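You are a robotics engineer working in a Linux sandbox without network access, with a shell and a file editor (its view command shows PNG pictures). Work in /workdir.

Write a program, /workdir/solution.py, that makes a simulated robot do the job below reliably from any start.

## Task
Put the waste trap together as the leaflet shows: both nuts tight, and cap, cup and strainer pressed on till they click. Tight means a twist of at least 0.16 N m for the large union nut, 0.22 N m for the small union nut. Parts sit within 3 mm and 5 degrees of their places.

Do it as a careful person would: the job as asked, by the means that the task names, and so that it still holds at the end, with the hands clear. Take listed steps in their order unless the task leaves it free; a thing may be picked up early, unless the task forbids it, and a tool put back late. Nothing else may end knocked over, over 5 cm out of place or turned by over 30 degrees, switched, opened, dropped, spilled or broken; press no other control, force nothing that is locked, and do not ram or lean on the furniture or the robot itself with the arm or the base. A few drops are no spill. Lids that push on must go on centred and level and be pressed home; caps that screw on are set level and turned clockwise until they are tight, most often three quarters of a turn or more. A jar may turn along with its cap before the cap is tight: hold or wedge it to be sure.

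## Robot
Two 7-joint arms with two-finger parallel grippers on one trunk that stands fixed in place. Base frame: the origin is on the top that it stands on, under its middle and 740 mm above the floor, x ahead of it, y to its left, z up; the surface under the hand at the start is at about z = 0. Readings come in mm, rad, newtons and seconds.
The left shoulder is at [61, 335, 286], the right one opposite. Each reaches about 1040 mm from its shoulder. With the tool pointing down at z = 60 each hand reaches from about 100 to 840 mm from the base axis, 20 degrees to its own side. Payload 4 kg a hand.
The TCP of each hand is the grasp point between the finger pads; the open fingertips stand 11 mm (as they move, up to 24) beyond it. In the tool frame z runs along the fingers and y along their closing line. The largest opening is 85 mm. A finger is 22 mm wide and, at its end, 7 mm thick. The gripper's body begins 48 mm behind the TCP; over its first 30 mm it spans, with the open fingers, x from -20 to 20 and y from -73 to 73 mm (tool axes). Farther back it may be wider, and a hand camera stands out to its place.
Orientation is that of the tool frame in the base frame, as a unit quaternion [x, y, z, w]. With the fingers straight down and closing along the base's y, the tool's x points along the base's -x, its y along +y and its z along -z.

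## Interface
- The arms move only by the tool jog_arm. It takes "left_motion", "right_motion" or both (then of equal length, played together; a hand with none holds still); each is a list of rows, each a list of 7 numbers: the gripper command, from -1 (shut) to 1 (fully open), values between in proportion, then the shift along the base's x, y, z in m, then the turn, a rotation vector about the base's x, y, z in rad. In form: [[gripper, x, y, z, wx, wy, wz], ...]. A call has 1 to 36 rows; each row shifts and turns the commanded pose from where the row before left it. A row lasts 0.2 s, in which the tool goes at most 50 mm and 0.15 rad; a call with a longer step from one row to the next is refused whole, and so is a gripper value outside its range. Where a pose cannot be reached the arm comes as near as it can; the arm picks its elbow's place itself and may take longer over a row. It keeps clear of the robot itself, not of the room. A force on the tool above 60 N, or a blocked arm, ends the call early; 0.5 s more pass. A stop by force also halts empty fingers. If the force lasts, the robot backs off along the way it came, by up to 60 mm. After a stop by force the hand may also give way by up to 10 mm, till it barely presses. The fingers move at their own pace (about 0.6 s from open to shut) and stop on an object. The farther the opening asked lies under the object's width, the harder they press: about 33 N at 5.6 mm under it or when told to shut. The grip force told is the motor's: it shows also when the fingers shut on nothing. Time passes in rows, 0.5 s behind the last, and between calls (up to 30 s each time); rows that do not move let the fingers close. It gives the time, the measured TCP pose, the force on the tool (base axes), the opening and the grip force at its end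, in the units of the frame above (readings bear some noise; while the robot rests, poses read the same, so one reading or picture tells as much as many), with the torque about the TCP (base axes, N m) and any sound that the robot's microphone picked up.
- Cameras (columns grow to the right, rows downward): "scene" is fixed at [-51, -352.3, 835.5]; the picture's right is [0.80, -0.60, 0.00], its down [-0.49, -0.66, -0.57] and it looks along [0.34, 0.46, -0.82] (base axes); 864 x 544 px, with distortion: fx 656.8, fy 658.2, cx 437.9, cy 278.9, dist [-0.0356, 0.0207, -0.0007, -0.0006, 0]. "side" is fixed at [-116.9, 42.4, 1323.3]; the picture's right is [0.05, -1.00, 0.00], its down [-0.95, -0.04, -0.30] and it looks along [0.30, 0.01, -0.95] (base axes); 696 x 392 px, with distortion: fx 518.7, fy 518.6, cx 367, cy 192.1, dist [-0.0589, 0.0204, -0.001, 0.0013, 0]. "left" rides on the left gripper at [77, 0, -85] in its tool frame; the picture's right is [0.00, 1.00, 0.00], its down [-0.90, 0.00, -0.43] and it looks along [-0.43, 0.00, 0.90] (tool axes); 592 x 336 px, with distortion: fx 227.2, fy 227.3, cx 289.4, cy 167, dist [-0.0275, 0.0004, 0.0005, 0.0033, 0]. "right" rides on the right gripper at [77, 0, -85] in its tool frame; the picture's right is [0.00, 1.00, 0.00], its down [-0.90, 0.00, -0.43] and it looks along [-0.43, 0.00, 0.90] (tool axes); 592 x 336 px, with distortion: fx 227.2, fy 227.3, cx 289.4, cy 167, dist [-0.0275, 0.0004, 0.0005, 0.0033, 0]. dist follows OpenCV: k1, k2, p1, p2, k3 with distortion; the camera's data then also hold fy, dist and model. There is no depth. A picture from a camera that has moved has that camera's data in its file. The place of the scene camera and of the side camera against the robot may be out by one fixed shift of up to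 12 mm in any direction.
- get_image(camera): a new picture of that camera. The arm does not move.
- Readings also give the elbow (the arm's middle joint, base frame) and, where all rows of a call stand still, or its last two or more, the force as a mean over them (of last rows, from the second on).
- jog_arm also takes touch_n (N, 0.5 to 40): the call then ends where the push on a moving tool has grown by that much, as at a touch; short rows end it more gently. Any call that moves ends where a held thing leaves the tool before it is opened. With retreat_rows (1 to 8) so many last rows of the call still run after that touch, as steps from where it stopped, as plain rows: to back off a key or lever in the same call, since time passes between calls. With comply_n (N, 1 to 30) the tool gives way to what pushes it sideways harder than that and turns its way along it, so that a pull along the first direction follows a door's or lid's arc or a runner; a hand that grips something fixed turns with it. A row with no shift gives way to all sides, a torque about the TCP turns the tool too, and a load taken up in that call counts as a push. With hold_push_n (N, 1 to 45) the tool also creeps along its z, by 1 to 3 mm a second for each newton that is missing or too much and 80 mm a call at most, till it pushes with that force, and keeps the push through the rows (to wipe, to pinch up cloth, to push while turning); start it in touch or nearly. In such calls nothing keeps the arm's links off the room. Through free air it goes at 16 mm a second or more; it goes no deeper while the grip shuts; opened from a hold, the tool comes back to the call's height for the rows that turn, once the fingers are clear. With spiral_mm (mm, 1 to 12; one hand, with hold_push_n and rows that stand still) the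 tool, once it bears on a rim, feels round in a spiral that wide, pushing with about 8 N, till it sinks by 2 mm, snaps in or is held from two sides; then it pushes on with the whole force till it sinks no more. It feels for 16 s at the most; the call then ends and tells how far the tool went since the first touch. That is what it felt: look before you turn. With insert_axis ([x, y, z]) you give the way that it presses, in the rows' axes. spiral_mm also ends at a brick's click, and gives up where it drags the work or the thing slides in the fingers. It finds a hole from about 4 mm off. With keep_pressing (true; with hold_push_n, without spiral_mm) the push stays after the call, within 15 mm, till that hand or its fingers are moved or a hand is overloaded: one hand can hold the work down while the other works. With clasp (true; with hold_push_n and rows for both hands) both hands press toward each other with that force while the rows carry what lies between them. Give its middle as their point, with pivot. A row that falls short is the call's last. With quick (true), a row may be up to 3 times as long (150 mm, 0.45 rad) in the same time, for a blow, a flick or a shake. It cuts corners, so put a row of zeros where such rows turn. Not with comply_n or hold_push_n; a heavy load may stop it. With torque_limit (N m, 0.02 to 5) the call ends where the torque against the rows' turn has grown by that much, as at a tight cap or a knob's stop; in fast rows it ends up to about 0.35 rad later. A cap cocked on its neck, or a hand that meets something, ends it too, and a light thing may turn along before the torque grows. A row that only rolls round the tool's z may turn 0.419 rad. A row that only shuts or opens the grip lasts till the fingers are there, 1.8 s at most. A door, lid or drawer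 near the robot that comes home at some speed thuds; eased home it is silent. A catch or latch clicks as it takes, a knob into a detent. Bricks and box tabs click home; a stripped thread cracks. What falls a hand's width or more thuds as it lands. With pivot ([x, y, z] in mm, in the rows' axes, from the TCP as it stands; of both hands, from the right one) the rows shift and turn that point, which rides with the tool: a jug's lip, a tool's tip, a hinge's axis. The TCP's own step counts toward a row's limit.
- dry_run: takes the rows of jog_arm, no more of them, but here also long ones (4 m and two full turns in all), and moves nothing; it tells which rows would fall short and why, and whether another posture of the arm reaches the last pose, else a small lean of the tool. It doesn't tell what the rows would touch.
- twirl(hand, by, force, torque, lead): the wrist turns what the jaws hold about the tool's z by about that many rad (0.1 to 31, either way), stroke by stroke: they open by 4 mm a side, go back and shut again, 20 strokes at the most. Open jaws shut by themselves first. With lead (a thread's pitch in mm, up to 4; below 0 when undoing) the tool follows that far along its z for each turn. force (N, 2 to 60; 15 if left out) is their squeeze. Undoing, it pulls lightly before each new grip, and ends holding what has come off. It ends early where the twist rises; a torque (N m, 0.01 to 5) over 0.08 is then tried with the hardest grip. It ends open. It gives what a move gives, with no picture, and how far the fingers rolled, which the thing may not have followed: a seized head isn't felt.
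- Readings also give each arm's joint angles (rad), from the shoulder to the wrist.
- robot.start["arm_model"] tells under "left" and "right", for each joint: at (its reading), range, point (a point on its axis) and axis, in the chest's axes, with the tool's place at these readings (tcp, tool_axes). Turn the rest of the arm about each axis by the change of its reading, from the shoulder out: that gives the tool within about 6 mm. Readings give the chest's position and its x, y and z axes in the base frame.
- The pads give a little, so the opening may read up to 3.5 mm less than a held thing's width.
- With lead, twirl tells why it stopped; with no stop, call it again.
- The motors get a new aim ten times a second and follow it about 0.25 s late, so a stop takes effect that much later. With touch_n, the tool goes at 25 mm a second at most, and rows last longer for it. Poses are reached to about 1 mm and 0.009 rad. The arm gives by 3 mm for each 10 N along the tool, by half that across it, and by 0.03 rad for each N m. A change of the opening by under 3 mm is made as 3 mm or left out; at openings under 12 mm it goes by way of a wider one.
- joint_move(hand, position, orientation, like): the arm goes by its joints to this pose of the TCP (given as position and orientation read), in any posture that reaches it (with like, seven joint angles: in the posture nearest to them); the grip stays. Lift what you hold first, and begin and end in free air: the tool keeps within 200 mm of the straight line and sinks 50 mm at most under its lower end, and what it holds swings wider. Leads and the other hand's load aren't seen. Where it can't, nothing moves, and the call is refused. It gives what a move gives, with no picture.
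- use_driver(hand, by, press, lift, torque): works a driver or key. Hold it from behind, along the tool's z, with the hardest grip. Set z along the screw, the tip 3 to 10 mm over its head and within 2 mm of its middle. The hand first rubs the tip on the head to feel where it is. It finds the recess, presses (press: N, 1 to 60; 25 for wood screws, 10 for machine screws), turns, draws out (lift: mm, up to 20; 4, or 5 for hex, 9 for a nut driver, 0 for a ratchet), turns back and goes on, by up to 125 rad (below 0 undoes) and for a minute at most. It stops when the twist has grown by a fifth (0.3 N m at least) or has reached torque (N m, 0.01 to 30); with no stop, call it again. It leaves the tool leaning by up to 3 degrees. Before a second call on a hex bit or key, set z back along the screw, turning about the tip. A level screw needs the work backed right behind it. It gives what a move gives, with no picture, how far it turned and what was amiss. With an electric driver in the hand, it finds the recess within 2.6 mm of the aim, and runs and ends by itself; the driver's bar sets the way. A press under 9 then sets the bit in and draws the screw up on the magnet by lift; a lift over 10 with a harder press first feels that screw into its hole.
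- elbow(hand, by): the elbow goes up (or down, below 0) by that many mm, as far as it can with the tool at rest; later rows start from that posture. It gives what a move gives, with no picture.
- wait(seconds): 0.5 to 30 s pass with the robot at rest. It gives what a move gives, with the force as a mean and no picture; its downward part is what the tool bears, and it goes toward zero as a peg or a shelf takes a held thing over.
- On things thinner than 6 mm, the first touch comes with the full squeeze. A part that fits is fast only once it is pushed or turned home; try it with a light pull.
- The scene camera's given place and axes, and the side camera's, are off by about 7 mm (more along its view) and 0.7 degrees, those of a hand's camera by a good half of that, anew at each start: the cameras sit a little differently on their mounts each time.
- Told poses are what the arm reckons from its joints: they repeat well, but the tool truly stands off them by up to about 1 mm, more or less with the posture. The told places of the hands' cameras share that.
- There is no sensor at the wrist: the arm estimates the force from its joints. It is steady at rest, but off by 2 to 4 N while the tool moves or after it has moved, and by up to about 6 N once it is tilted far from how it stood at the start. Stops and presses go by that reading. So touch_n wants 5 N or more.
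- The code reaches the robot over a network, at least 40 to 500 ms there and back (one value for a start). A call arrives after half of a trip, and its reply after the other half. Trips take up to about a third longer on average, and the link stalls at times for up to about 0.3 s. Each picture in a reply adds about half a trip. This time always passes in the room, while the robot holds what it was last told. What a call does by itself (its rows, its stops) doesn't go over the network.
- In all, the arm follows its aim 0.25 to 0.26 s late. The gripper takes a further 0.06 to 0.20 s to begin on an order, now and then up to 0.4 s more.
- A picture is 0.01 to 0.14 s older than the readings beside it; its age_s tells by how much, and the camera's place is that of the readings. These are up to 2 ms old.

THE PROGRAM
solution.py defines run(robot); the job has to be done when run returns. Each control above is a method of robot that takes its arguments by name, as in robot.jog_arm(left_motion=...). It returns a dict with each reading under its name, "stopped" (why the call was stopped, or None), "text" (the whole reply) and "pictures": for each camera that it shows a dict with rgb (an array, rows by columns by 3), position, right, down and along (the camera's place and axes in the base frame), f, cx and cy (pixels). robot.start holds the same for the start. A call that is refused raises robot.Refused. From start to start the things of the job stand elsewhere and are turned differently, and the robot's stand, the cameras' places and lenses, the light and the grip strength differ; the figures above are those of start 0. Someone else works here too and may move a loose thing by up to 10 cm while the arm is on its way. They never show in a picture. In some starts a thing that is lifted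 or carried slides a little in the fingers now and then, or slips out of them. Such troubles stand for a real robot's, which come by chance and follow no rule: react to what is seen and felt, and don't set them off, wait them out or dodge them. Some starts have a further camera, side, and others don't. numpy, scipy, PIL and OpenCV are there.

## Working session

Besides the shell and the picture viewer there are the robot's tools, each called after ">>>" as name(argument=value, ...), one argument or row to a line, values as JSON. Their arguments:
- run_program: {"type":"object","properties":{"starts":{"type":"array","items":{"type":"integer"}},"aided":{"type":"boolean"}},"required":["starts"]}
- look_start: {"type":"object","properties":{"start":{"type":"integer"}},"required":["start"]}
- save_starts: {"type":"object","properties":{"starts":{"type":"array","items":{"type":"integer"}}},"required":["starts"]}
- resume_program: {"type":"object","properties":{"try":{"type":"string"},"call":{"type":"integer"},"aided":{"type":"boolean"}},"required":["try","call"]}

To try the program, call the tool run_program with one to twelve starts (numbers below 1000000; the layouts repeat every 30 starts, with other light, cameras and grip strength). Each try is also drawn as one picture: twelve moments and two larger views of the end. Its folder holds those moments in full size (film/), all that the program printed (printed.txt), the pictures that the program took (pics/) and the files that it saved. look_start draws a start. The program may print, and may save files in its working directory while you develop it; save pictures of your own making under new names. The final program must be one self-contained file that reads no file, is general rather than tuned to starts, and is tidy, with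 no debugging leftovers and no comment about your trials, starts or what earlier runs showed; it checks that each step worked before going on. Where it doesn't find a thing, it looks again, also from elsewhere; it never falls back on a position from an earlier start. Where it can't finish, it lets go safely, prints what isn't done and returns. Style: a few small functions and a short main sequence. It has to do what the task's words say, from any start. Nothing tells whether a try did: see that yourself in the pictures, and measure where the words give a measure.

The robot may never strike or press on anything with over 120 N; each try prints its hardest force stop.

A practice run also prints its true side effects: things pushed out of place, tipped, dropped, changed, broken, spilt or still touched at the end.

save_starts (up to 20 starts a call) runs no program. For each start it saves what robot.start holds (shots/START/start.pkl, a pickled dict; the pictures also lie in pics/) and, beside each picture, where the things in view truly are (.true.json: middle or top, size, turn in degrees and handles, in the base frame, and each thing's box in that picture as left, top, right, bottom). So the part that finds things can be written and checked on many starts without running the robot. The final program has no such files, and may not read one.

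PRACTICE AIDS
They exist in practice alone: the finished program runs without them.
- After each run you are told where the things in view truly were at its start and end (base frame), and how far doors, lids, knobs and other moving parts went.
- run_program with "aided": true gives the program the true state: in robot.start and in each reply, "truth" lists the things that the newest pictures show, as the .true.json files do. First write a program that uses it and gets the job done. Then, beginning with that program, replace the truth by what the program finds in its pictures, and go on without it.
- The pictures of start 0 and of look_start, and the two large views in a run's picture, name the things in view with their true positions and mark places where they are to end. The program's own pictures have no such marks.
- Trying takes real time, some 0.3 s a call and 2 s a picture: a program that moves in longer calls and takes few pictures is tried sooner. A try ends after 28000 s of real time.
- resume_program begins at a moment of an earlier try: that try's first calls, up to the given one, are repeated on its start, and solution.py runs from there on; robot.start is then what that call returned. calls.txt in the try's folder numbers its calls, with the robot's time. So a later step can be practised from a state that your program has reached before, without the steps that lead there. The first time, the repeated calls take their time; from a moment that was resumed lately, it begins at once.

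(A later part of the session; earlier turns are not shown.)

```bash
cd /workdir && wc -l src/*.py && cat src/a_geometry.py src/b_things.py
```

```text
  218 src/a_geometry.py
  155 src/b_things.py
  332 src/c_vision.py
  175 src/d_arm.py
  185 src/e_scene.py
  150 src/f_plan.py
  318 src/g_job.py
 1533 total
"""Assembles the waste trap with two arms, guided by the hand cameras.

Lengths are in mm, angles in rad and forces in N, in the robot's base frame.
"""
from collections import namedtuple
from copy import copy
from functools import cached_property, lru_cache

import cv2
import numpy as np
from scipy import ndimage
from scipy.spatial.transform import Rotation, Slerp

X, Y, Z = np.eye(3)
DOWN = np.diag([-1.0, 1.0, -1.0])
HEADINGS = np.arange(0, 2 * np.pi, np.pi / 12)
CIRCLE = np.c_[np.cos(HEADINGS), np.sin(HEADINGS), 0 * HEADINGS]
RANDOM = np.random.default_rng(0)


# ---------------------------------------------------------------- geometry

def turn(vector):
    return Rotation.from_rotvec(vector).as_matrix()


def norm(vectors):
    return np.sqrt(np.einsum('...i,...i', vectors, vectors))


def unit(vectors):
    return vectors / np.maximum(norm(vectors), 1e-9)[..., None]


def wrap(angle):
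    return (angle + np.pi) % (2 * np.pi) - np.pi


def angle_between(a, b):
    return np.arctan2(norm(np.cross(a, b)), (a * b).sum(-1))


def swing(a, b):
    """The rotation vector that takes direction a to direction b the shortest way."""
    return unit(np.cross(a, b) + 1e-7 * X) * angle_between(a, b)[..., None]


def lattice(*axes):
    return np.stack(np.meshgrid(*axes, indexing='ij'), -1).reshape(-1, len(axes))


def lookup(image, column, row, border=cv2.BORDER_REPLICATE):
    """The image's values at any array of fractional pixel positions."""
    count, width = column.size, 1024
    maps = np.zeros((2, (count // width + 1) * width), np.float32)
    maps[0, :count], maps[1, :count] = column.ravel(), row.ravel()
    values = cv2.remap(image, *maps.reshape(2, -1, width), cv2.INTER_LINEAR, borderMode=border)
    return values.reshape(-1, *image.shape[2:])[:count].reshape(column.shape + image.shape[2:])


class Round:
    """A solid of revolution about z, from its closed (radius, height) profile."""
    CELL, MARGIN = 0.25, 10

    def __init__(self, profile):
        self.profile = np.array(profile, float)
        self.profile[:, 1] -= self.profile[:, 1].max() / 2
        self.radius, self.half = self.profile.max(0)
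        self.reach = np.hypot(self.radius, self.half)
        self.limit = np.array([self.radius, self.half]) + self.MARGIN
        heights = np.arange(-self.limit[1], self.limit[1] + 0.1, self.CELL)
        cells = lattice(heights, np.arange(0, self.limit[0] + 0.1, self.CELL))[:, ::-1]
        gap, inside = np.full(len(cells), 1e3), np.zeros(len(cells), bool)
        for a, b in zip(self.profile, np.roll(self.profile, -1, 0)):
            share = np.clip((cells - a) @ (b - a) / ((b - a) @ (b - a)), 0, 1)
            if a[0] or b[0]:
                gap = np.minimum(gap, norm(cells - a - share[:, None] * (b - a)))
            if a[1] != b[1]:
                crossing = a[0] + (cells[:, 1] - a[1]) * (b[0] - a[0]) / (b[1] - a[1])
                inside ^= ((a[1] > cells[:, 1]) != (b[1] > cells[:, 1])) & (crossing > cells[:, 0])
        self.table = np.where(inside, -gap, gap).reshape(len(heights), -1).astype(np.float32)

    def distance(self, points):
        r, z = np.hypot(points[..., 0], points[..., 1]), points[..., 2]
        beyond = np.hypot(np.maximum(r - self.limit[0], 0), np.maximum(abs(z) - self.limit[1], 0))
        return lookup(self.table, r / self.CELL, (z + self.limit[1]) / self.CELL) + beyond

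    def outline(self, eye):
        """Points and tangents of the rims and of the silhouette seen from the eye."""
        points, tangents = [], []
        range_, bearing = np.hypot(*eye[:2]), np.arctan2(eye[1], eye[0])
        for (r, z), (r2, z2) in zip(self.profile, np.roll(self.profile, -1, 0)):
            if r > 0:
                angles = np.linspace(0, 2 * np.pi, int(2 * r) + 6, endpoint=False)
                radial = np.c_[np.cos(angles), np.sin(angles), 0 * angles]
                points.append(r * radial + z * Z)
                tangents.append(radial[:, [1, 0, 2]] * [-1, 1, 0])
            cosine = (r + (r2 - r) * (eye[2] - z) / (z2 - z)) / range_ if abs(z2 - z) > 2.5 else 2
            for angle in (bearing + np.arccos(cosine) * np.array([-1, 1]) if abs(cosine) < 1 else ()):
                radial = np.array([np.cos(angle), np.sin(angle), 0])
                line, steps = line_points(r * radial + z * Z, r2 * radial + z2 * Z, 2.5)
                points.append(line)
                tangents.append(steps)
        return np.vstack(points), np.vstack(tangents)


def line_points(a, b, spacing):
    count = max(1, int(norm(b - a) / spacing))
    return a + (np.arange(count)[:, None] + 0.5) / count * (b - a), np.tile(unit(b - a), (count, 1))


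class Box:
    def __init__(self, *size):
        self.half = np.array(size) / 2
        self.reach = norm(self.half)
        self.corners = lattice([-1, 1], [-1, 1], [-1, 1]) * self.half

    def distance(self, points):
        excess = abs(points) - self.half
        return norm(np.maximum(excess, 0)) + np.minimum(np.maximum(np.maximum(excess[..., 0], excess[..., 1]), excess[..., 2]), 0)

    def outline(self, eye):
        lines = [line_points(self.corners[i], self.corners[i | bit], 6)
                 for i in range(8) for bit in (1, 2, 4) if not i & bit]
        return [np.vstack(column) for column in zip(*lines)]

    def surface(self):
        spacing = np.clip(self.half.min(), 6, 16)
        points = lattice(*[np.linspace(-half, half, int(2 * half / spacing) + 2) for half in self.half])
        return points[self.distance(points) > -0.01]


class Body:
    """Solids, each with its offset and rotation, placed together in the room."""

    def __init__(self, solids, centre=(0, 0, 0), rotation=np.eye(3), seen=None):
        self.solids, self.centre, self.rotation = solids, np.array(centre, float), rotation
        self.seen = seen or len(solids)

    @property
    def axis(self):
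        return self.rotation[:, 2]

    def at(self, centre, rotation):
        return Body(self.solids, centre, rotation, self.seen)

    def moved(self, shift, rotation_vector=(0, 0, 0)):
        return self.at(self.centre + shift, turn(rotation_vector) @ self.rotation)

    def carried(self, position, rotation):
        """The body in the room, if its place is given in a frame with that pose."""
        return self.at(position + rotation @ self.centre, rotation @ self.rotation)

    def seen_from(self, position, rotation):
        """The body in a frame with that pose."""
        return self.at((self.centre - position) @ rotation, rotation.T @ self.rotation)

    def point(self, local):
        return self.centre + np.asarray(local, float) @ self.rotation.T

    def placed(self):
        return [(shape, self.point(offset), self.rotation @ axes) for shape, offset, axes in self.solids]

    def distance(self, points):
        return np.min([shape.distance((points - centre) @ axes) for shape, centre, axes in self.placed()], 0)

    def outline(self, eye):
        """The outline of the solids whose edges are worth matching in a picture."""
        pieces = [(*shape.outline((eye - centre) @ axes), centre, axes)
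                  for shape, centre, axes in self.placed()[:self.seen]]
        return (np.vstack([points @ axes.T + centre for points, _, centre, axes in pieces]),
                np.vstack([tangents @ axes.T for _, tangents, _, axes in pieces]))


def solid(shape, offset=(0, 0, 0), rotation_vector=(0, 0, 0)):
    return shape, np.array(offset, float), turn(rotation_vector)


def rod(radius, length):
    return Round([(0, 0), (radius, 0), (radius, length), (0, length)])


def tube(inner, outer, length):
    return Round([(inner, 0), (outer, 0), (outer, length), (inner, length)])


def hidden(eye, points, bodies):
    """Which points the bodies hide from the eye."""
    rays, lengths = unit(eye - points), norm(eye - points)
    result = np.zeros(len(points), bool)
    for shape, centre, axes in (each for body in bodies for each in body.placed()):
        middle = ((centre - points) * rays).sum(1)
        chord = shape.reach ** 2 - norm(centre - points) ** 2 + middle ** 2
        half = np.sqrt(np.maximum(chord, 0))
        near, far = np.maximum(middle - half, 0), np.minimum(middle + half, lengths)
        i = np.flatnonzero((far > near) & ~result)
        if len(i):
            steps = near[i, None] + (far - near)[i, None] * np.linspace(0, 1, 48) ** 1.5
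            samples = ((points[i] - centre) @ axes)[:, None] + steps[..., None] * (rays[i] @ axes)[:, None]
            result[i] = shape.distance(samples).min(1) < -0.2
    return result


def gaps(points, bodies):
    """For each solid of the bodies, how near the points come to it; only roughly where that is far."""
    def gap(shape, centre, axes):
        rough = shape.distance((points[::23] - centre) @ axes).min()
        return rough if rough > 60 else shape.distance((points - centre) @ axes).min()

    return np.array([gap(*each) for body in bodies for each in body.placed()])


def template_of(body, outer, low, high, margin, count):
    """Points inside the body and in a shell round its outer form, with weights that compare the two."""
    points = RANDOM.uniform(low, high, (40000, 3))
    gap = outer.distance(points)
    inside, shell = points[body.distance(points) < -0.3][:count], points[(gap > margin) & (gap < 2 * margin)][:count]
    return np.vstack([inside, shell]), np.r_[np.full(len(inside), 1 / len(inside)), np.full(len(shell), -1 / len(shell))]


# ---------------------------------------------------------------- the things of the job

LEVELS = np.array([0, 8, 16])  # the table, the board, and the trap's plate or the gasket's pedestal
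LEAN = np.radians(63)
FURNITURE = Body([solid(Box(2000, 3000, 100), (0, 0, -50)), solid(Box(220, 110, 900), (-20, 0, 450)),
                  solid(Box(120, 120, 360), (60, 335, 180)), solid(Box(120, 120, 360), (60, -335, 180))])
BOARD = Body([solid(Box(260, 560, 8), (0, 0, 4)), solid(rod(27, 8), (-40, 235, 12)),
              solid(rod(11, 16), (70, 160, 16)), solid(tube(11, 14, 12), (70, -160, 14))], seen=1)
LEAFLET = Body([solid(Box(297, 420, 4), (69, 0, 133), -LEAN * Y),
                solid(Box(180, 420, 8), (96, 0, 0))], seen=1)
TRAP = Body([
    solid(tube(16.3, 21, 25), (0, 0, 100.5)),
    solid(tube(10.7, 15.7, 25), (100, 0, 100.5)),
    solid(rod(16.1, 36), (0, 44, 71), np.pi / 2 * X),
    solid(Box(200, 120, 8), (45, 0, 12)),
    solid(Round([(0, 0), (32, 0), (32, 68), (25.8, 74), (20, 72), (0, 72)]), (0, 0, 52)),
    solid(rod(12.5, 84), (70, 0, 60), np.pi / 2 * Y),
    solid(rod(15, 34), (100, 0, 71))], seen=5)


def fingertip(opening):
    """How far the fingertips stand beyond the TCP."""
    return np.sqrt(57.15 ** 2 - (opening / 2 - 5.3) ** 2) - 32.4


def gripper(opening):
    """The solids of the hand in its tool frame: two pads, the links behind them and the body."""
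    def link(a, b, width, thickness):
        (y, z), (dy, dz) = np.add(a, b) / 2, np.subtract(b, a)
        return [solid(Box(width, thickness, np.hypot(dy, dz)), (0, side * y, z), -side * np.arctan2(dy, dz) * X)
                for side in (1, -1)]

    face, tip = opening / 2, fingertip(opening)
    knuckle = np.array([face + 7.5, tip - 44.5])
    crank = np.arctan2(knuckle[1] + 77.5, knuckle[0] - 13.2) - 0.99
    driver = (30.6 + 31.7 * np.cos(crank), -83.5 + 31.7 * np.sin(crank))
    return (link((face + 3.6, tip - 37.5), (face + 3.6, tip), 22, 7.2)
            + link((face + 11, tip - 46), (face + 9, tip - 18), 24, 12)
            + link((13.2, -77.5), knuckle + unit(knuckle - [13.2, -77.5]) * 5, 39, 12)
            + link(knuckle, knuckle + [22, -8], 28, 14)
            + link(driver, knuckle + [18, -6.5], 28, 12)
            + link((30.6, -83.5), driver, 28, 14)
            + [solid(Box(44, 60, 40), (0, 0, -83)), solid(Box(90, 84, 100), (-10, 0, -133))])


CAMERA = np.array([77, 0, -85])
CAMERA_AND_WRIST = [solid(Box(36, 28, 31), (80, 0, -104)), solid(Box(60, 94, 30), (55, 0, -153)),
                    solid(Box(96, 96, 180), (0, 0, -270))]


@lru_cache
def hand_points(opening):
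    """Points all over the hand, in its tool frame."""
    return np.vstack([shape.surface() @ axes.T + offset for shape, offset, axes in gripper(opening) + CAMERA_AND_WRIST])


Grip = namedtuple('Grip', 'height span width beyond wall pitches')


def across(height, width, beyond):
    """A grip across the part at a height above its lower end, with the fingertips that far beyond."""
    return Grip(height, width, width, beyond, 0, np.radians(range(-150, 151, 15)))


def by_wall(height, width, radius, pitches=(0,)):
    """A grip on a ring's wall, which leaves it round. A pitched finger puts only its corner into a narrow bore."""
    return Grip(height, width, width, 0, radius, np.radians(pitches))


def squashing(span, width):
    """A grip across a ring, which gives from its span to that width."""
    return Grip(2, span, width, 0, 0, np.radians(range(-45, 46, 15)))


class Part:
    """A round part.

    seat: where its centre ends, along the trap and above the table.
    grip: how it is held to be put on.
    spare: a grip that serves only to turn it over or to bring it to a better spot.
    push: the opening at which the fingertips bear on it, and the height at which they do.
    travel: how far it goes from where it is set on to its seat.
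    twist: the torque at which it is tight, in N m.
    """

    def __init__(self, name, profile, seat, grip, spare=None, push=None, travel=0, twist=0, colour='neutral'):
        self.name, self.colour, self.grip, self.spare = name, colour, grip, spare
        self.push, self.travel, self.twist = push, travel, twist
        self.seat = np.array([seat[0], 0, seat[1]])
        self.shape = Round(profile)
        self.model = Body([solid(self.shape)])
        outer = cv2.convexHull(np.float32(profile + [(0, z) for _, z in profile]))[:, 0]
        extent = np.full(3, self.shape.reach + 8)
        self.template = template_of(self.model, Round(outer), -extent, extent, 4, 80)
        self.inside = self.template[0][self.template[1] > 0]
        self.looks = np.array([self.look(slant) for slant in np.linspace(0.02, np.pi - 0.02, 25)], np.float32)
        self.reversible = len(profile) == 4

    def look(self, slant):
        """Points and tangents of the outline that shows from that angle to the axis."""
        eye = 250 * np.array([np.sin(slant), 0, np.cos(slant)])
        points, tangents = self.model.outline(eye)
        length = np.cumsum(norm(np.cross(tangents, unit(eye))) * ~hidden(eye, points, [self.model]))
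        chosen = np.searchsorted(length, (np.arange(60) + 0.5) / 60 * length[-1])
        return np.vstack([points[chosen], points[chosen] + 0.5 * tangents[chosen]])

    def at(self, centre, axis=Z):
        return self.model.at(centre, turn(swing(Z, axis)))

    def ways(self, axis):
        """The ways round in which it can lie along a line."""
        return [axis] if self.reversible else [axis, -axis]

    def depth(self, axes):
        """How far the lowest point lies under the centre."""
        upright = np.asarray(axes)[..., 2:]
        radii, heights = self.shape.profile.T
        return (radii * np.sqrt(np.maximum(1 - upright ** 2, 0)) - heights * upright).max(-1)

    def settled(self, body):
        """The measured pose, set exactly on end where the part stands level on a known surface."""
        axis = -body.axis if self.reversible and body.axis[2] < 0 else body.axis
        misses = LEVELS + self.shape.half - body.centre[2]
        if abs(axis[2]) > 0.993 and abs(misses).min() < 3:
            return self.at(body.centre + misses[abs(misses).argmin()] * Z, np.sign(axis[2]) * Z)
        return self.at(body.centre, axis)


HOSE = Part('hose tail', [(5.7, 0), (10.5, 0), (10.5, 56), (8.7, 57), (8.7, 78), (5.7, 78)],
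            (100, 127), across(45, 21, 14), push=(0, 78))
PIPE = Part('tail pipe', [(13.4, 0), (16, 0), (16, 85), (13.4, 85)],
            (0, 130.5), across(50, 32, 14), push=(23, 85))
RED = Part('small sealing ring', [(11, 0), (14.7, 0), (14.7, 9), (11, 9)],
           (100, 117.5), by_wall(4, 5, 12.5, (37, 45)), squashing(30, 14.5), push=(23, 9), travel=53, colour='red')
BLUE = Part('large sealing ring', [(16.5, 0), (20.2, 0), (20.2, 9), (16.5, 9)],
            (0, 117.5), by_wall(4, 8.2, 16.4), squashing(41, 19.5), push=(34, 9), travel=60, colour='blue')
LARGE_NUT = Part('large union nut', [(22.4, 0), (26.3, 0), (26.3, 27), (16.4, 27), (16.4, 24), (22.4, 24)],
                 (0, 113), across(19, 52.8, 9), across(8, 52.8, 9), travel=5.5, twist=0.16)
SMALL_NUT = Part('small union nut', [(16.9, 0), (20.9, 0), (20.9, 27), (10.9, 27), (10.9, 24), (16.9, 24)],
                 (100, 112.5), across(19, 41.6, 9), across(8, 41.6, 9), travel=6, twist=0.22)
CAP = Part('blanking cap', [(9.4, 0), (12.7, 0), (12.7, 18), (0, 18), (0, 15), (9.4, 15)],
           (100, 160), across(12, 26, 6), across(5, 26, 6), push=(0, 18), travel=1)
CUP = Part('waste cup', [(16.3, 0), (19.6, 0), (19.6, 18), (29, 28.7), (29, 45), (21.7, 45), (21.7, 48),
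                         (19.4, 48), (19.4, 28.7), (13.1, 22), (13.1, 18), (16.3, 18)],
           (0, 179), across(38, 58, 7), across(8, 39.2, 6), push=(32, 48), travel=1.4)
GASKET = Part('sink gasket', [(22.7, 0), (28.8, 0), (28.8, 5), (22.7, 5)],
              (0, 202.5), by_wall(2, 9, 24.3), travel=3)
STRAINER = Part('sink strainer', [(17, 0), (18.5, 0), (18.5, 16), (29.4, 16), (29.4, 18), (4, 18), (4, 22), (7.1, 22),
                                  (7.1, 38), (0, 38), (0, 16), (17, 16)],
                (0, 209), across(29, 14.8, 9), across(3, 37, 6), push=(0, 38), travel=1)
PARTS = HOSE, PIPE, RED, BLUE, LARGE_NUT, SMALL_NUT, CAP, CUP, GASKET, STRAINER
NUTS, RINGS, CLICKING = (LARGE_NUT, SMALL_NUT), (RED, BLUE, GASKET), (CAP, CUP, STRAINER)
SEALED = {RED: HOSE, BLUE: PIPE}  # the tube that each sealing ring goes over
```

```bash
cd /workdir && cat src/c_vision.py
```

```text
# ---------------------------------------------------------------- seeing

STANDING = np.eye(6)[[0, 1, 5]]  # the shifts and the turn that are open to a thing that stands level


def ramp(values, low, high):
    return np.clip((values - low) / (high - low), 0, 1)


class View:
    """An undistorted picture of a hand camera, with the hand as it stood."""

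    def __init__(self, picture, mount, hand):
        self.mount, self.hand = mount, hand
        self.lens = np.array([[picture['f'], 0, picture['cx']], [0, picture.get('fy', picture['f']), picture['cy']], [0, 0, 1]])
        self.told_eye = np.array(picture['position'], float)
        self.told_axes = Rotation.from_matrix(np.array([picture[k] for k in ('right', 'down', 'along')]).T).as_matrix()
        self.size = picture['rgb'].shape[1::-1]
        maps = cv2.initUndistortRectifyMap(self.lens, np.array(picture.get('dist', [0.0] * 5)), None, self.lens, self.size, cv2.CV_32F)
        self.rgb = cv2.remap(picture['rgb'], *maps, cv2.INTER_CUBIC, borderMode=cv2.BORDER_REPLICATE)
        self.smooth = cv2.GaussianBlur(self.rgb.astype(np.float32), (0, 0), 0.7)

    @property
    def eye(self):
        return self.told_eye + self.told_axes @ self.mount[:3]

    @property
    def axes(self):
        return self.told_axes @ turn(self.mount[3:])

    def project(self, points):
        rays = (points - self.eye) @ (self.axes @ self.lens.T)
        return rays[..., :2] / np.maximum(rays[..., 2:], 1e-3)

    def shows(self, points, bodies):
        pixels = self.project(points)
        result = ((pixels > 4) & (pixels < np.subtract(self.size, 5))).all(1)
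        result[result] = ~hidden(self.eye, points[result], [self.hand, *bodies])
        return result

    def colour(self, name):
        """How surely each pixel is of that colour, from 0 to 1."""
        logs = np.log(self.smooth + 8)
        red, blue = logs[..., 0] - logs[..., 1] - 0.04, logs[..., 2] - logs[..., 1] + 0.10
        if name == 'green':
            return ramp(-red - 0.3 * blue, 0.09, 0.19) * ramp(blue, 0.2, 0.1)
        if name == 'blue':
            return ramp(blue - red, 0.45, 0.9)
        if name == 'red':
            return ramp(red + 0.5 * blue, 0.3, 0.6)
        return ramp(0.47 * red + 0.88 * blue, -0.17, -0.09) * ramp(abs(red), 0.25, 0.13)

    def reddened(self):
        """The view with nothing in it but how red each pixel is."""
        view = copy(self)
        view.smooth = np.maximum(self.smooth[..., :1] - self.smooth[..., 1:2], 0).repeat(3, 2)
        return view

    @cached_property
    def grain(self):
        """Thin edges as complex numbers: the size tells how clear, the phase is twice the direction."""
        gradient = (cv2.Sobel(self.smooth, -1, 1, 0) + 1j * cv2.Sobel(self.smooth, -1, 0, 1)) / 8
        power = (abs(gradient) ** 2).sum(2)
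        crest = (power / (cv2.dilate(power, np.ones((3, 3))) + 1e-3)) ** 2
        edges = (gradient ** 2).sum(2) / (power + 7 ** 2) * crest * self.clear_of([])
        return 2 * ndimage.gaussian_filter(edges, 1.2).astype(np.complex64)

    def fit(self, part, centres, axes):
        """For many poses at once, how well the part's outline runs along the picture's edges."""
        sight = unit(self.eye - centres)
        across = unit(np.cross(axes, sight) + 1e-6)
        frames = np.stack([np.cross(across, axes), across, axes], 1)
        camera = self.axes @ self.lens.T
        looks = part.looks[np.rint(angle_between(axes, sight) / np.pi * (len(part.looks) - 1)).astype(int)]
        rays = looks @ (frames @ camera).astype(np.float32) + (((centres - self.eye) @ camera).astype(np.float32))[:, None]
        pixels, onward = np.split((rays[..., 0] + 1j * rays[..., 1]) / np.maximum(rays[..., 2], 1), 2, axis=1)
        along = (onward - pixels) ** 2
        index = np.ravel_multi_index(((pixels.imag + 0.5).astype(int), (pixels.real + 0.5).astype(int)), self.grain.shape, mode='clip')
        return -((self.grain.ravel()[index] * along.conj()).real / (abs(along) + 1e-6)).mean(1)

    def clear_of(self, bodies):
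        """1 where the picture shows neither the hand nor these bodies, else 0."""
        mask = np.ones(self.size[::-1], np.float32)
        for body in (self.hand, *bodies):
            for shape, centre, axes in body.placed():
                points = shape.outline((self.eye - centre) @ axes)[0] @ axes.T + centre
                pixels = self.project(points[(points - self.eye) @ self.axes[:, 2] > 10])
                if len(pixels):
                    cv2.fillConvexPoly(mask, cv2.convexHull(pixels.astype(np.int32)), 0)
        return cv2.erode(mask, np.ones((7, 7)))


class Volume:
    """For each cell of a box, the share of the views that show a colour where the cell lies."""

    def __init__(self, views, colour, low, high, cell, known=()):
        self.low, self.cell = np.array(low, float), cell
        columns, rows, levels = np.ceil((high - self.low) / cell).astype(int)
        votes = np.zeros((levels, rows, columns, 2), np.float32)
        for view in views:
            usable = view.clear_of(known)
            layers = np.dstack([view.colour(colour) * usable, usable]).astype(np.float32)
            for level in range(levels):
                plane = view.lens @ view.axes.T @ np.c_[cell * X, cell * Y, self.low + level * cell * Z - view.eye]
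                ahead = plane[2, 0] * np.arange(columns) + plane[2, 1] * np.arange(rows)[:, None] + plane[2, 2] > 20
                votes[level] += ahead[..., None] * cv2.warpPerspective(
                    layers, plane, (columns, rows), flags=cv2.INTER_LINEAR | cv2.WARP_INVERSE_MAP)
        self.share = np.ascontiguousarray(((votes[..., 0] + 0.25) / (votes[..., 1] + 0.5)).T)

    def match(self, template, centres, rotations):
        """For each pose, how much more the colour shows inside the template than round it."""
        points, weights = template
        cells = ((centres - self.low)[:, None] + points @ rotations.transpose(0, 2, 1)) / self.cell + 0.5
        index = np.ravel_multi_index(np.moveaxis(cells.astype(int), 2, 0), self.share.shape, mode='clip')
        return self.share.ravel()[index] ** 2 @ weights


def evolve(score, spread, rounds=8, count=500):
    """Random search round zero that narrows down on the offsets that score best."""
    mean, shape = np.zeros(len(spread)), np.diag(spread)
    for stage in np.linspace(1, 0, rounds):
        trials = mean + RANDOM.standard_normal((count, len(spread))) @ shape.T
        trials[0] = mean
        elite = trials[np.argsort(-score(trials, stage))[:count // 10]]
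        shape = np.linalg.cholesky(0.8 * np.cov(elite.T) + 0.15 * shape @ shape.T)
        mean = elite.mean(0)
    return mean


class Edges:
    """The picture edges across a body's outline, and how twists of the body or of the camera shift that outline."""
    STEP = 0.5

    def __init__(self, views, body, others, twists, with_mount, reach):
        self.offsets = np.arange(-reach, reach + 0.1, self.STEP)
        slopes, gradients = zip(*[self.measure(view, body, others, twists, with_mount) for view in views])
        self.slopes, gradient = np.vstack(slopes), np.vstack(gradients)
        before, here, after = np.roll(gradient, 1, 1), gradient, np.roll(gradient, -1, 1)
        self.strength = (here >= after) & (here > before) & (abs(self.offsets) < reach)
        self.strength = self.strength * here ** 2 / (here ** 2 + 9 ** 2)
        self.places = self.offsets + np.clip((before - after) / np.minimum(before - 2 * here + after, -1e-3), -1, 1) * self.STEP / 2

    def measure(self, view, body, others, twists, with_mount):
        points, tangents = body.outline(view.eye)
        shown = view.shows(points, [body, *others])
        points, tangents = points[shown], tangents[shown]
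        pixels = view.project(points)
        normals = unit(view.project(points + 0.1 * tangents) - pixels)[:, ::-1] * [1, -1]
        flows = [twist[:3] + np.cross(twist[3:], points - body.centre) for twist in twists]
        if with_mount:
            flows += [-axis + 0 * points for axis in view.told_axes.T]
            flows += [-np.cross(axis, points - view.eye) for axis in view.axes.T]
        slopes = [((view.project(points + 1e-4 * flow) - pixels) * normals).sum(1) * 1e4 for flow in flows]
        across = pixels[:, None] + np.r_[self.offsets[0] - self.STEP, self.offsets, self.offsets[-1] + self.STEP][:, None] * normals[:, None]
        colours = lookup(view.smooth, across[..., 0], across[..., 1])
        return np.array(slopes).T, norm(colours[:, 2:] - colours[:, :-2])

    def scores(self, trials, stage):
        blur = (0.7 + 1.3 * stage) / self.STEP
        keep = slice(None, None, len(self.slopes) // 1200 + 1)
        table = ndimage.gaussian_filter1d(self.strength[keep], blur, axis=1, mode='constant')
        columns = (trials @ self.slopes[keep].T - self.offsets[0]) / self.STEP
        return lookup(table, columns, np.broadcast_to(np.arange(len(table)), columns.shape), cv2.BORDER_CONSTANT).mean(1) * blur * 2.5

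    def nearest(self, step, width=0.8):
        """For each outline point, the edge that the step puts it near and how well that edge suits."""
        suit = self.strength * np.exp(-0.5 * ((self.places - (self.slopes @ step)[:, None]) / width) ** 2)
        best = np.arange(len(suit)), suit.argmax(1)
        return self.places[best], suit[best]


def refine(views, body, twists, spread, others=(), mount=None, search=True):
    """Fits the body's outline to the views' edges. Returns the body and the share of its outline that lies on edges."""
    spread, total = np.array(spread, float), np.zeros(len(spread))
    for reach in ([14, 5, 3] if search else [3, 3]):
        edges = Edges(views, body, others, twists, mount is not None, reach)
        if len(edges.slopes) < 15:
            return body, 0
        step = np.zeros(len(spread))
        if reach > 3:
            step = evolve(lambda trials, stage: edges.scores(trials, stage) - 0.002 * norm((total + trials) / spread) ** 2,
                          spread * (1 if reach > 5 else 0.3))
        for _ in range(6):
            places, weights = edges.nearest(step)
            weighted = edges.slopes.T * weights
            step = np.linalg.solve(weighted @ edges.slopes + np.diag(spread ** -2), weighted @ places - total / spread ** 2)
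        total += step
        twist = step[:len(twists)] @ twists
        body = body.moved(twist[:3], twist[3:])
        if mount is not None:
            mount += step[len(twists):]
    return body, edges.nearest(step, 0.6)[1].mean()


def find_standing(views, model, colour, levels):
    """Finds the board, the leaflet or the trap, which stand level, by where its colour shows at some heights."""
    volume = Volume(views, colour, (40, -520, levels[0]), (700, 580, levels[-1] + 4), 4)
    model = model.at(0 * Z, np.eye(3))
    layers = [template_of(model, model, (-160, -310, level), (190, 310, level), 7, 100) for level in levels]
    template = np.vstack([points for points, _ in layers]), np.hstack([weights for _, weights in layers]) / len(levels)

    def score(poses):
        return volume.match(template, poses * [1, 1, 0], turn(poses[:, 2:] * Z))

    poses = lattice(np.arange(130, 620, 14.), np.arange(-260, 330, 14.), np.arange(-np.pi, np.pi, 0.14))
    poses = poses[np.argsort(-np.concatenate([score(some) for some in np.array_split(poses, 30)]))[:8]]
    poses = np.array([pose + evolve(lambda trials, _: score(pose + trials), [15, 15, 0.1], 6, 300) for pose in poses])
    x, y, yaw = poses[score(poses).argmax()]
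    return model.at((x, y, 0), turn(yaw * Z))


def peaks_of(volume, plan, spacing, least, count):
    peaks = np.argwhere((plan == ndimage.maximum_filter(plan, int(spacing), mode='constant', cval=np.inf)) & (plan > least))
    return volume.low[:2] + volume.cell * peaks[np.argsort(-plan[tuple(peaks.T)])[:count]]


def seeds_in(volume, part):
    """Places where the volume holds a lump of about the part's size, or the form of the standing part."""
    size = part.shape.radius / volume.cell
    mass = ndimage.gaussian_filter(ramp(volume.share[:, :, 4:], 0.7, 0.9).sum(2), 0.7 * size)
    cells, form = np.argwhere(mass > 0.03), 0 * mass
    for some in np.array_split(cells, 20):
        places = np.c_[volume.low[:2] + volume.cell * some, np.full(len(some), part.shape.half)]
        form[tuple(some.T)] = np.max([volume.match(part.template, places + level * Z, np.eye(3)[None]) for level in LEVELS], 0)
    seeds = np.vstack([peaks_of(volume, form, size, 0.25, 3), peaks_of(volume, mass, 1.5 * size, 0.15, 12)])
    return [seed for i, seed in enumerate(seeds) if all(norm(seeds[:i] - seed) > 6)]


def guesses_at(seed, part, views, volume, levels):
    """Poses of the part near a place, with its lowest point at about those levels, that suit the views, as (score, body)."""
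    def poses(values):
        axes = unit(values[:, 3:])
        return values[:, :3] + part.depth(axes)[:, None] * Z, axes

    def score(values):
        centres, axes = poses(values)
        aloft = abs(values[:, 2] - np.clip(values[:, 2], min(levels) - 1, max(levels) + 1))
        edges = np.mean([view.fit(part, centres, axes) for view in views], 0)
        return edges + 0.5 * volume.match(part.template, centres, turn(swing(Z, axes))) - 0.03 * aloft

    trials = np.c_[seed + RANDOM.normal(0, 2 + 0.15 * part.shape.reach, (2400, 2)),
                   RANDOM.choice(levels, 2400), unit(RANDOM.normal(size=(2400, 3)))]
    trials[:400, 3:] = Z + RANDOM.normal(0, 0.15, (400, 3))
    trials[:, :2] += trials[:, 3:5] * RANDOM.uniform(-0.6, 0.6, (2400, 1)) * part.shape.half
    trials, found = trials[np.argsort(-score(trials))], []
    for _ in range(3):
        best = trials[0] + evolve(lambda steps, _: score(trials[0] + steps), [4, 4, 3, 0.2, 0.2, 0.2], 7, 150)
        trials = trials[trials[:, 3:] @ unit(best[3:]) < 0.85]
        centres, axes = poses(best[None])
        found.append((score(best[None])[0], part.at(centres[0], axes[0])))
    return found


def best_views(views, place, others, count):
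    """The views that show the surroundings of a place best."""
    probes = place + lattice([-20, 20], [-20, 20], [5, 25])
    worth = [view.shows(probes, others).mean() ** 3 / norm(view.eye - place) for view in views]
    return [views[i] for i in np.argsort(worth)[::-1][:count] if worth[i] > 0]


def refine_part(views, part, body, others, spread=(2, 2, 2, 0.12, 0.12)):
    twists = np.vstack([np.eye(6)[:3], np.c_[np.zeros((2, 3)), body.rotation.T[:2]]])
    body, quality = refine(views, body, twists, spread, others)
    if part is CAP and mouth_evidence(views, body, others) < 0:
        body = part.at(body.centre, -body.axis)
    return body, quality * min(1, 2 * coloured(views, part, body, others))


def mouth_evidence(views, cap, others):
    """Above zero if the cap's mouth is at the end where it is taken to be. The mouth shows darker than its rim."""
    evidence, bore = 0, CAP.shape.profile[0, 0]
    for view in views:
        end = np.sign((view.eye - cap.centre) @ cap.axis)
        rim, inner = (cap.point((bore + step) * CIRCLE + end * CAP.shape.half * Z) for step in (1.5, -1.8))
        shown = view.shows(rim, others) & view.shows(inner, others)
        slant = abs(unit(view.eye - rim.mean(0)) @ cap.axis)
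        if slant > 0.3 and shown.mean() > 0.5:
            outside, inside = (np.log(lookup(view.smooth, *view.project(ring[shown]).T) + 8).mean() for ring in (rim, inner))
            evidence += end * np.clip(0.3 + inside - outside, -0.3, 0.3) * (slant / norm(view.eye - cap.centre)) ** 2
    return evidence


def coloured(views, part, body, others):
    """The share of a part that shows in its colour."""
    inside, shares = body.point(part.inside), [0]
    for view in views:
        pixels = view.project(inside[view.shows(inside, others)])
        shares.extend(lookup(view.colour(part.colour), *pixels.T))
    return np.mean(shares)


def agreement(views, body, others):
    """The share of a body's outline that lies on the views' edges, if it may shift a little."""
    return refine(views, body, np.eye(6)[:3], [1, 1, 0.5], others, search=False)[1]


def poses_near(part, place, levels, views, others):
    """Fits of the part, in whatever way it may lie there, to close views of a place, as (body, quality)."""
    volume = Volume(views, part.colour, [*place[:2] - 70, min(levels) - 10], [*place[:2] + 70, max(levels) + 100], 2.5)
    guesses = [guess for _, guess in guesses_at(place[:2], part, views, volume, levels)]
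    return [refine_part(views, part, part.at(guess.centre, axis), others) for guess in guesses for axis in part.ways(guess.axis)]


def candidates_for(part, views, volume, others):
    """The likeliest poses of a part on the table, as (score, part, body)."""
    guesses = []
    for seed in seeds_in(volume, part):
        near = best_views(views, np.r_[seed, 15], others, 6)
        if len(near) > 1:
            guesses += [(*guess, near) for guess in guesses_at(seed, part, near[:4], volume, [*LEVELS, 8])]
    for score, guess, near in sorted(guesses, key=lambda each: -each[0])[:3]:
        for axis in part.ways(guess.axis):
            body, quality = refine_part(near, part, part.at(guess.centre, axis), others)
            yield 0.5 * score + quality, part, body


def find_parts(views, parts, low, high, known, others):
    """The poses of those parts that show in a box. A second round leaves out of the pictures what the first has found."""
    found = {}
    for least in (0.75, 0.62):
        missing, bodies = [part for part in parts if part not in found], list(found.values())
        volumes = {colour: Volume(views, colour, low, high, 2.5, bodies + known * (colour == 'neutral'))
                   for colour in {part.colour for part in missing}}
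        candidates = [each for part in missing for each in candidates_for(part, views, volumes[part.colour], others + bodies)]
        for score, part, body in sorted(candidates, key=lambda each: -each[0]):
            inside = body.point(part.inside)
            free = all(other.distance(inside).min() > -1 and norm(other.centre - body.centre) > 12 for other in found.values())
            if score > least and free and part not in found:
                found[part] = part.settled(body)
    return found
```

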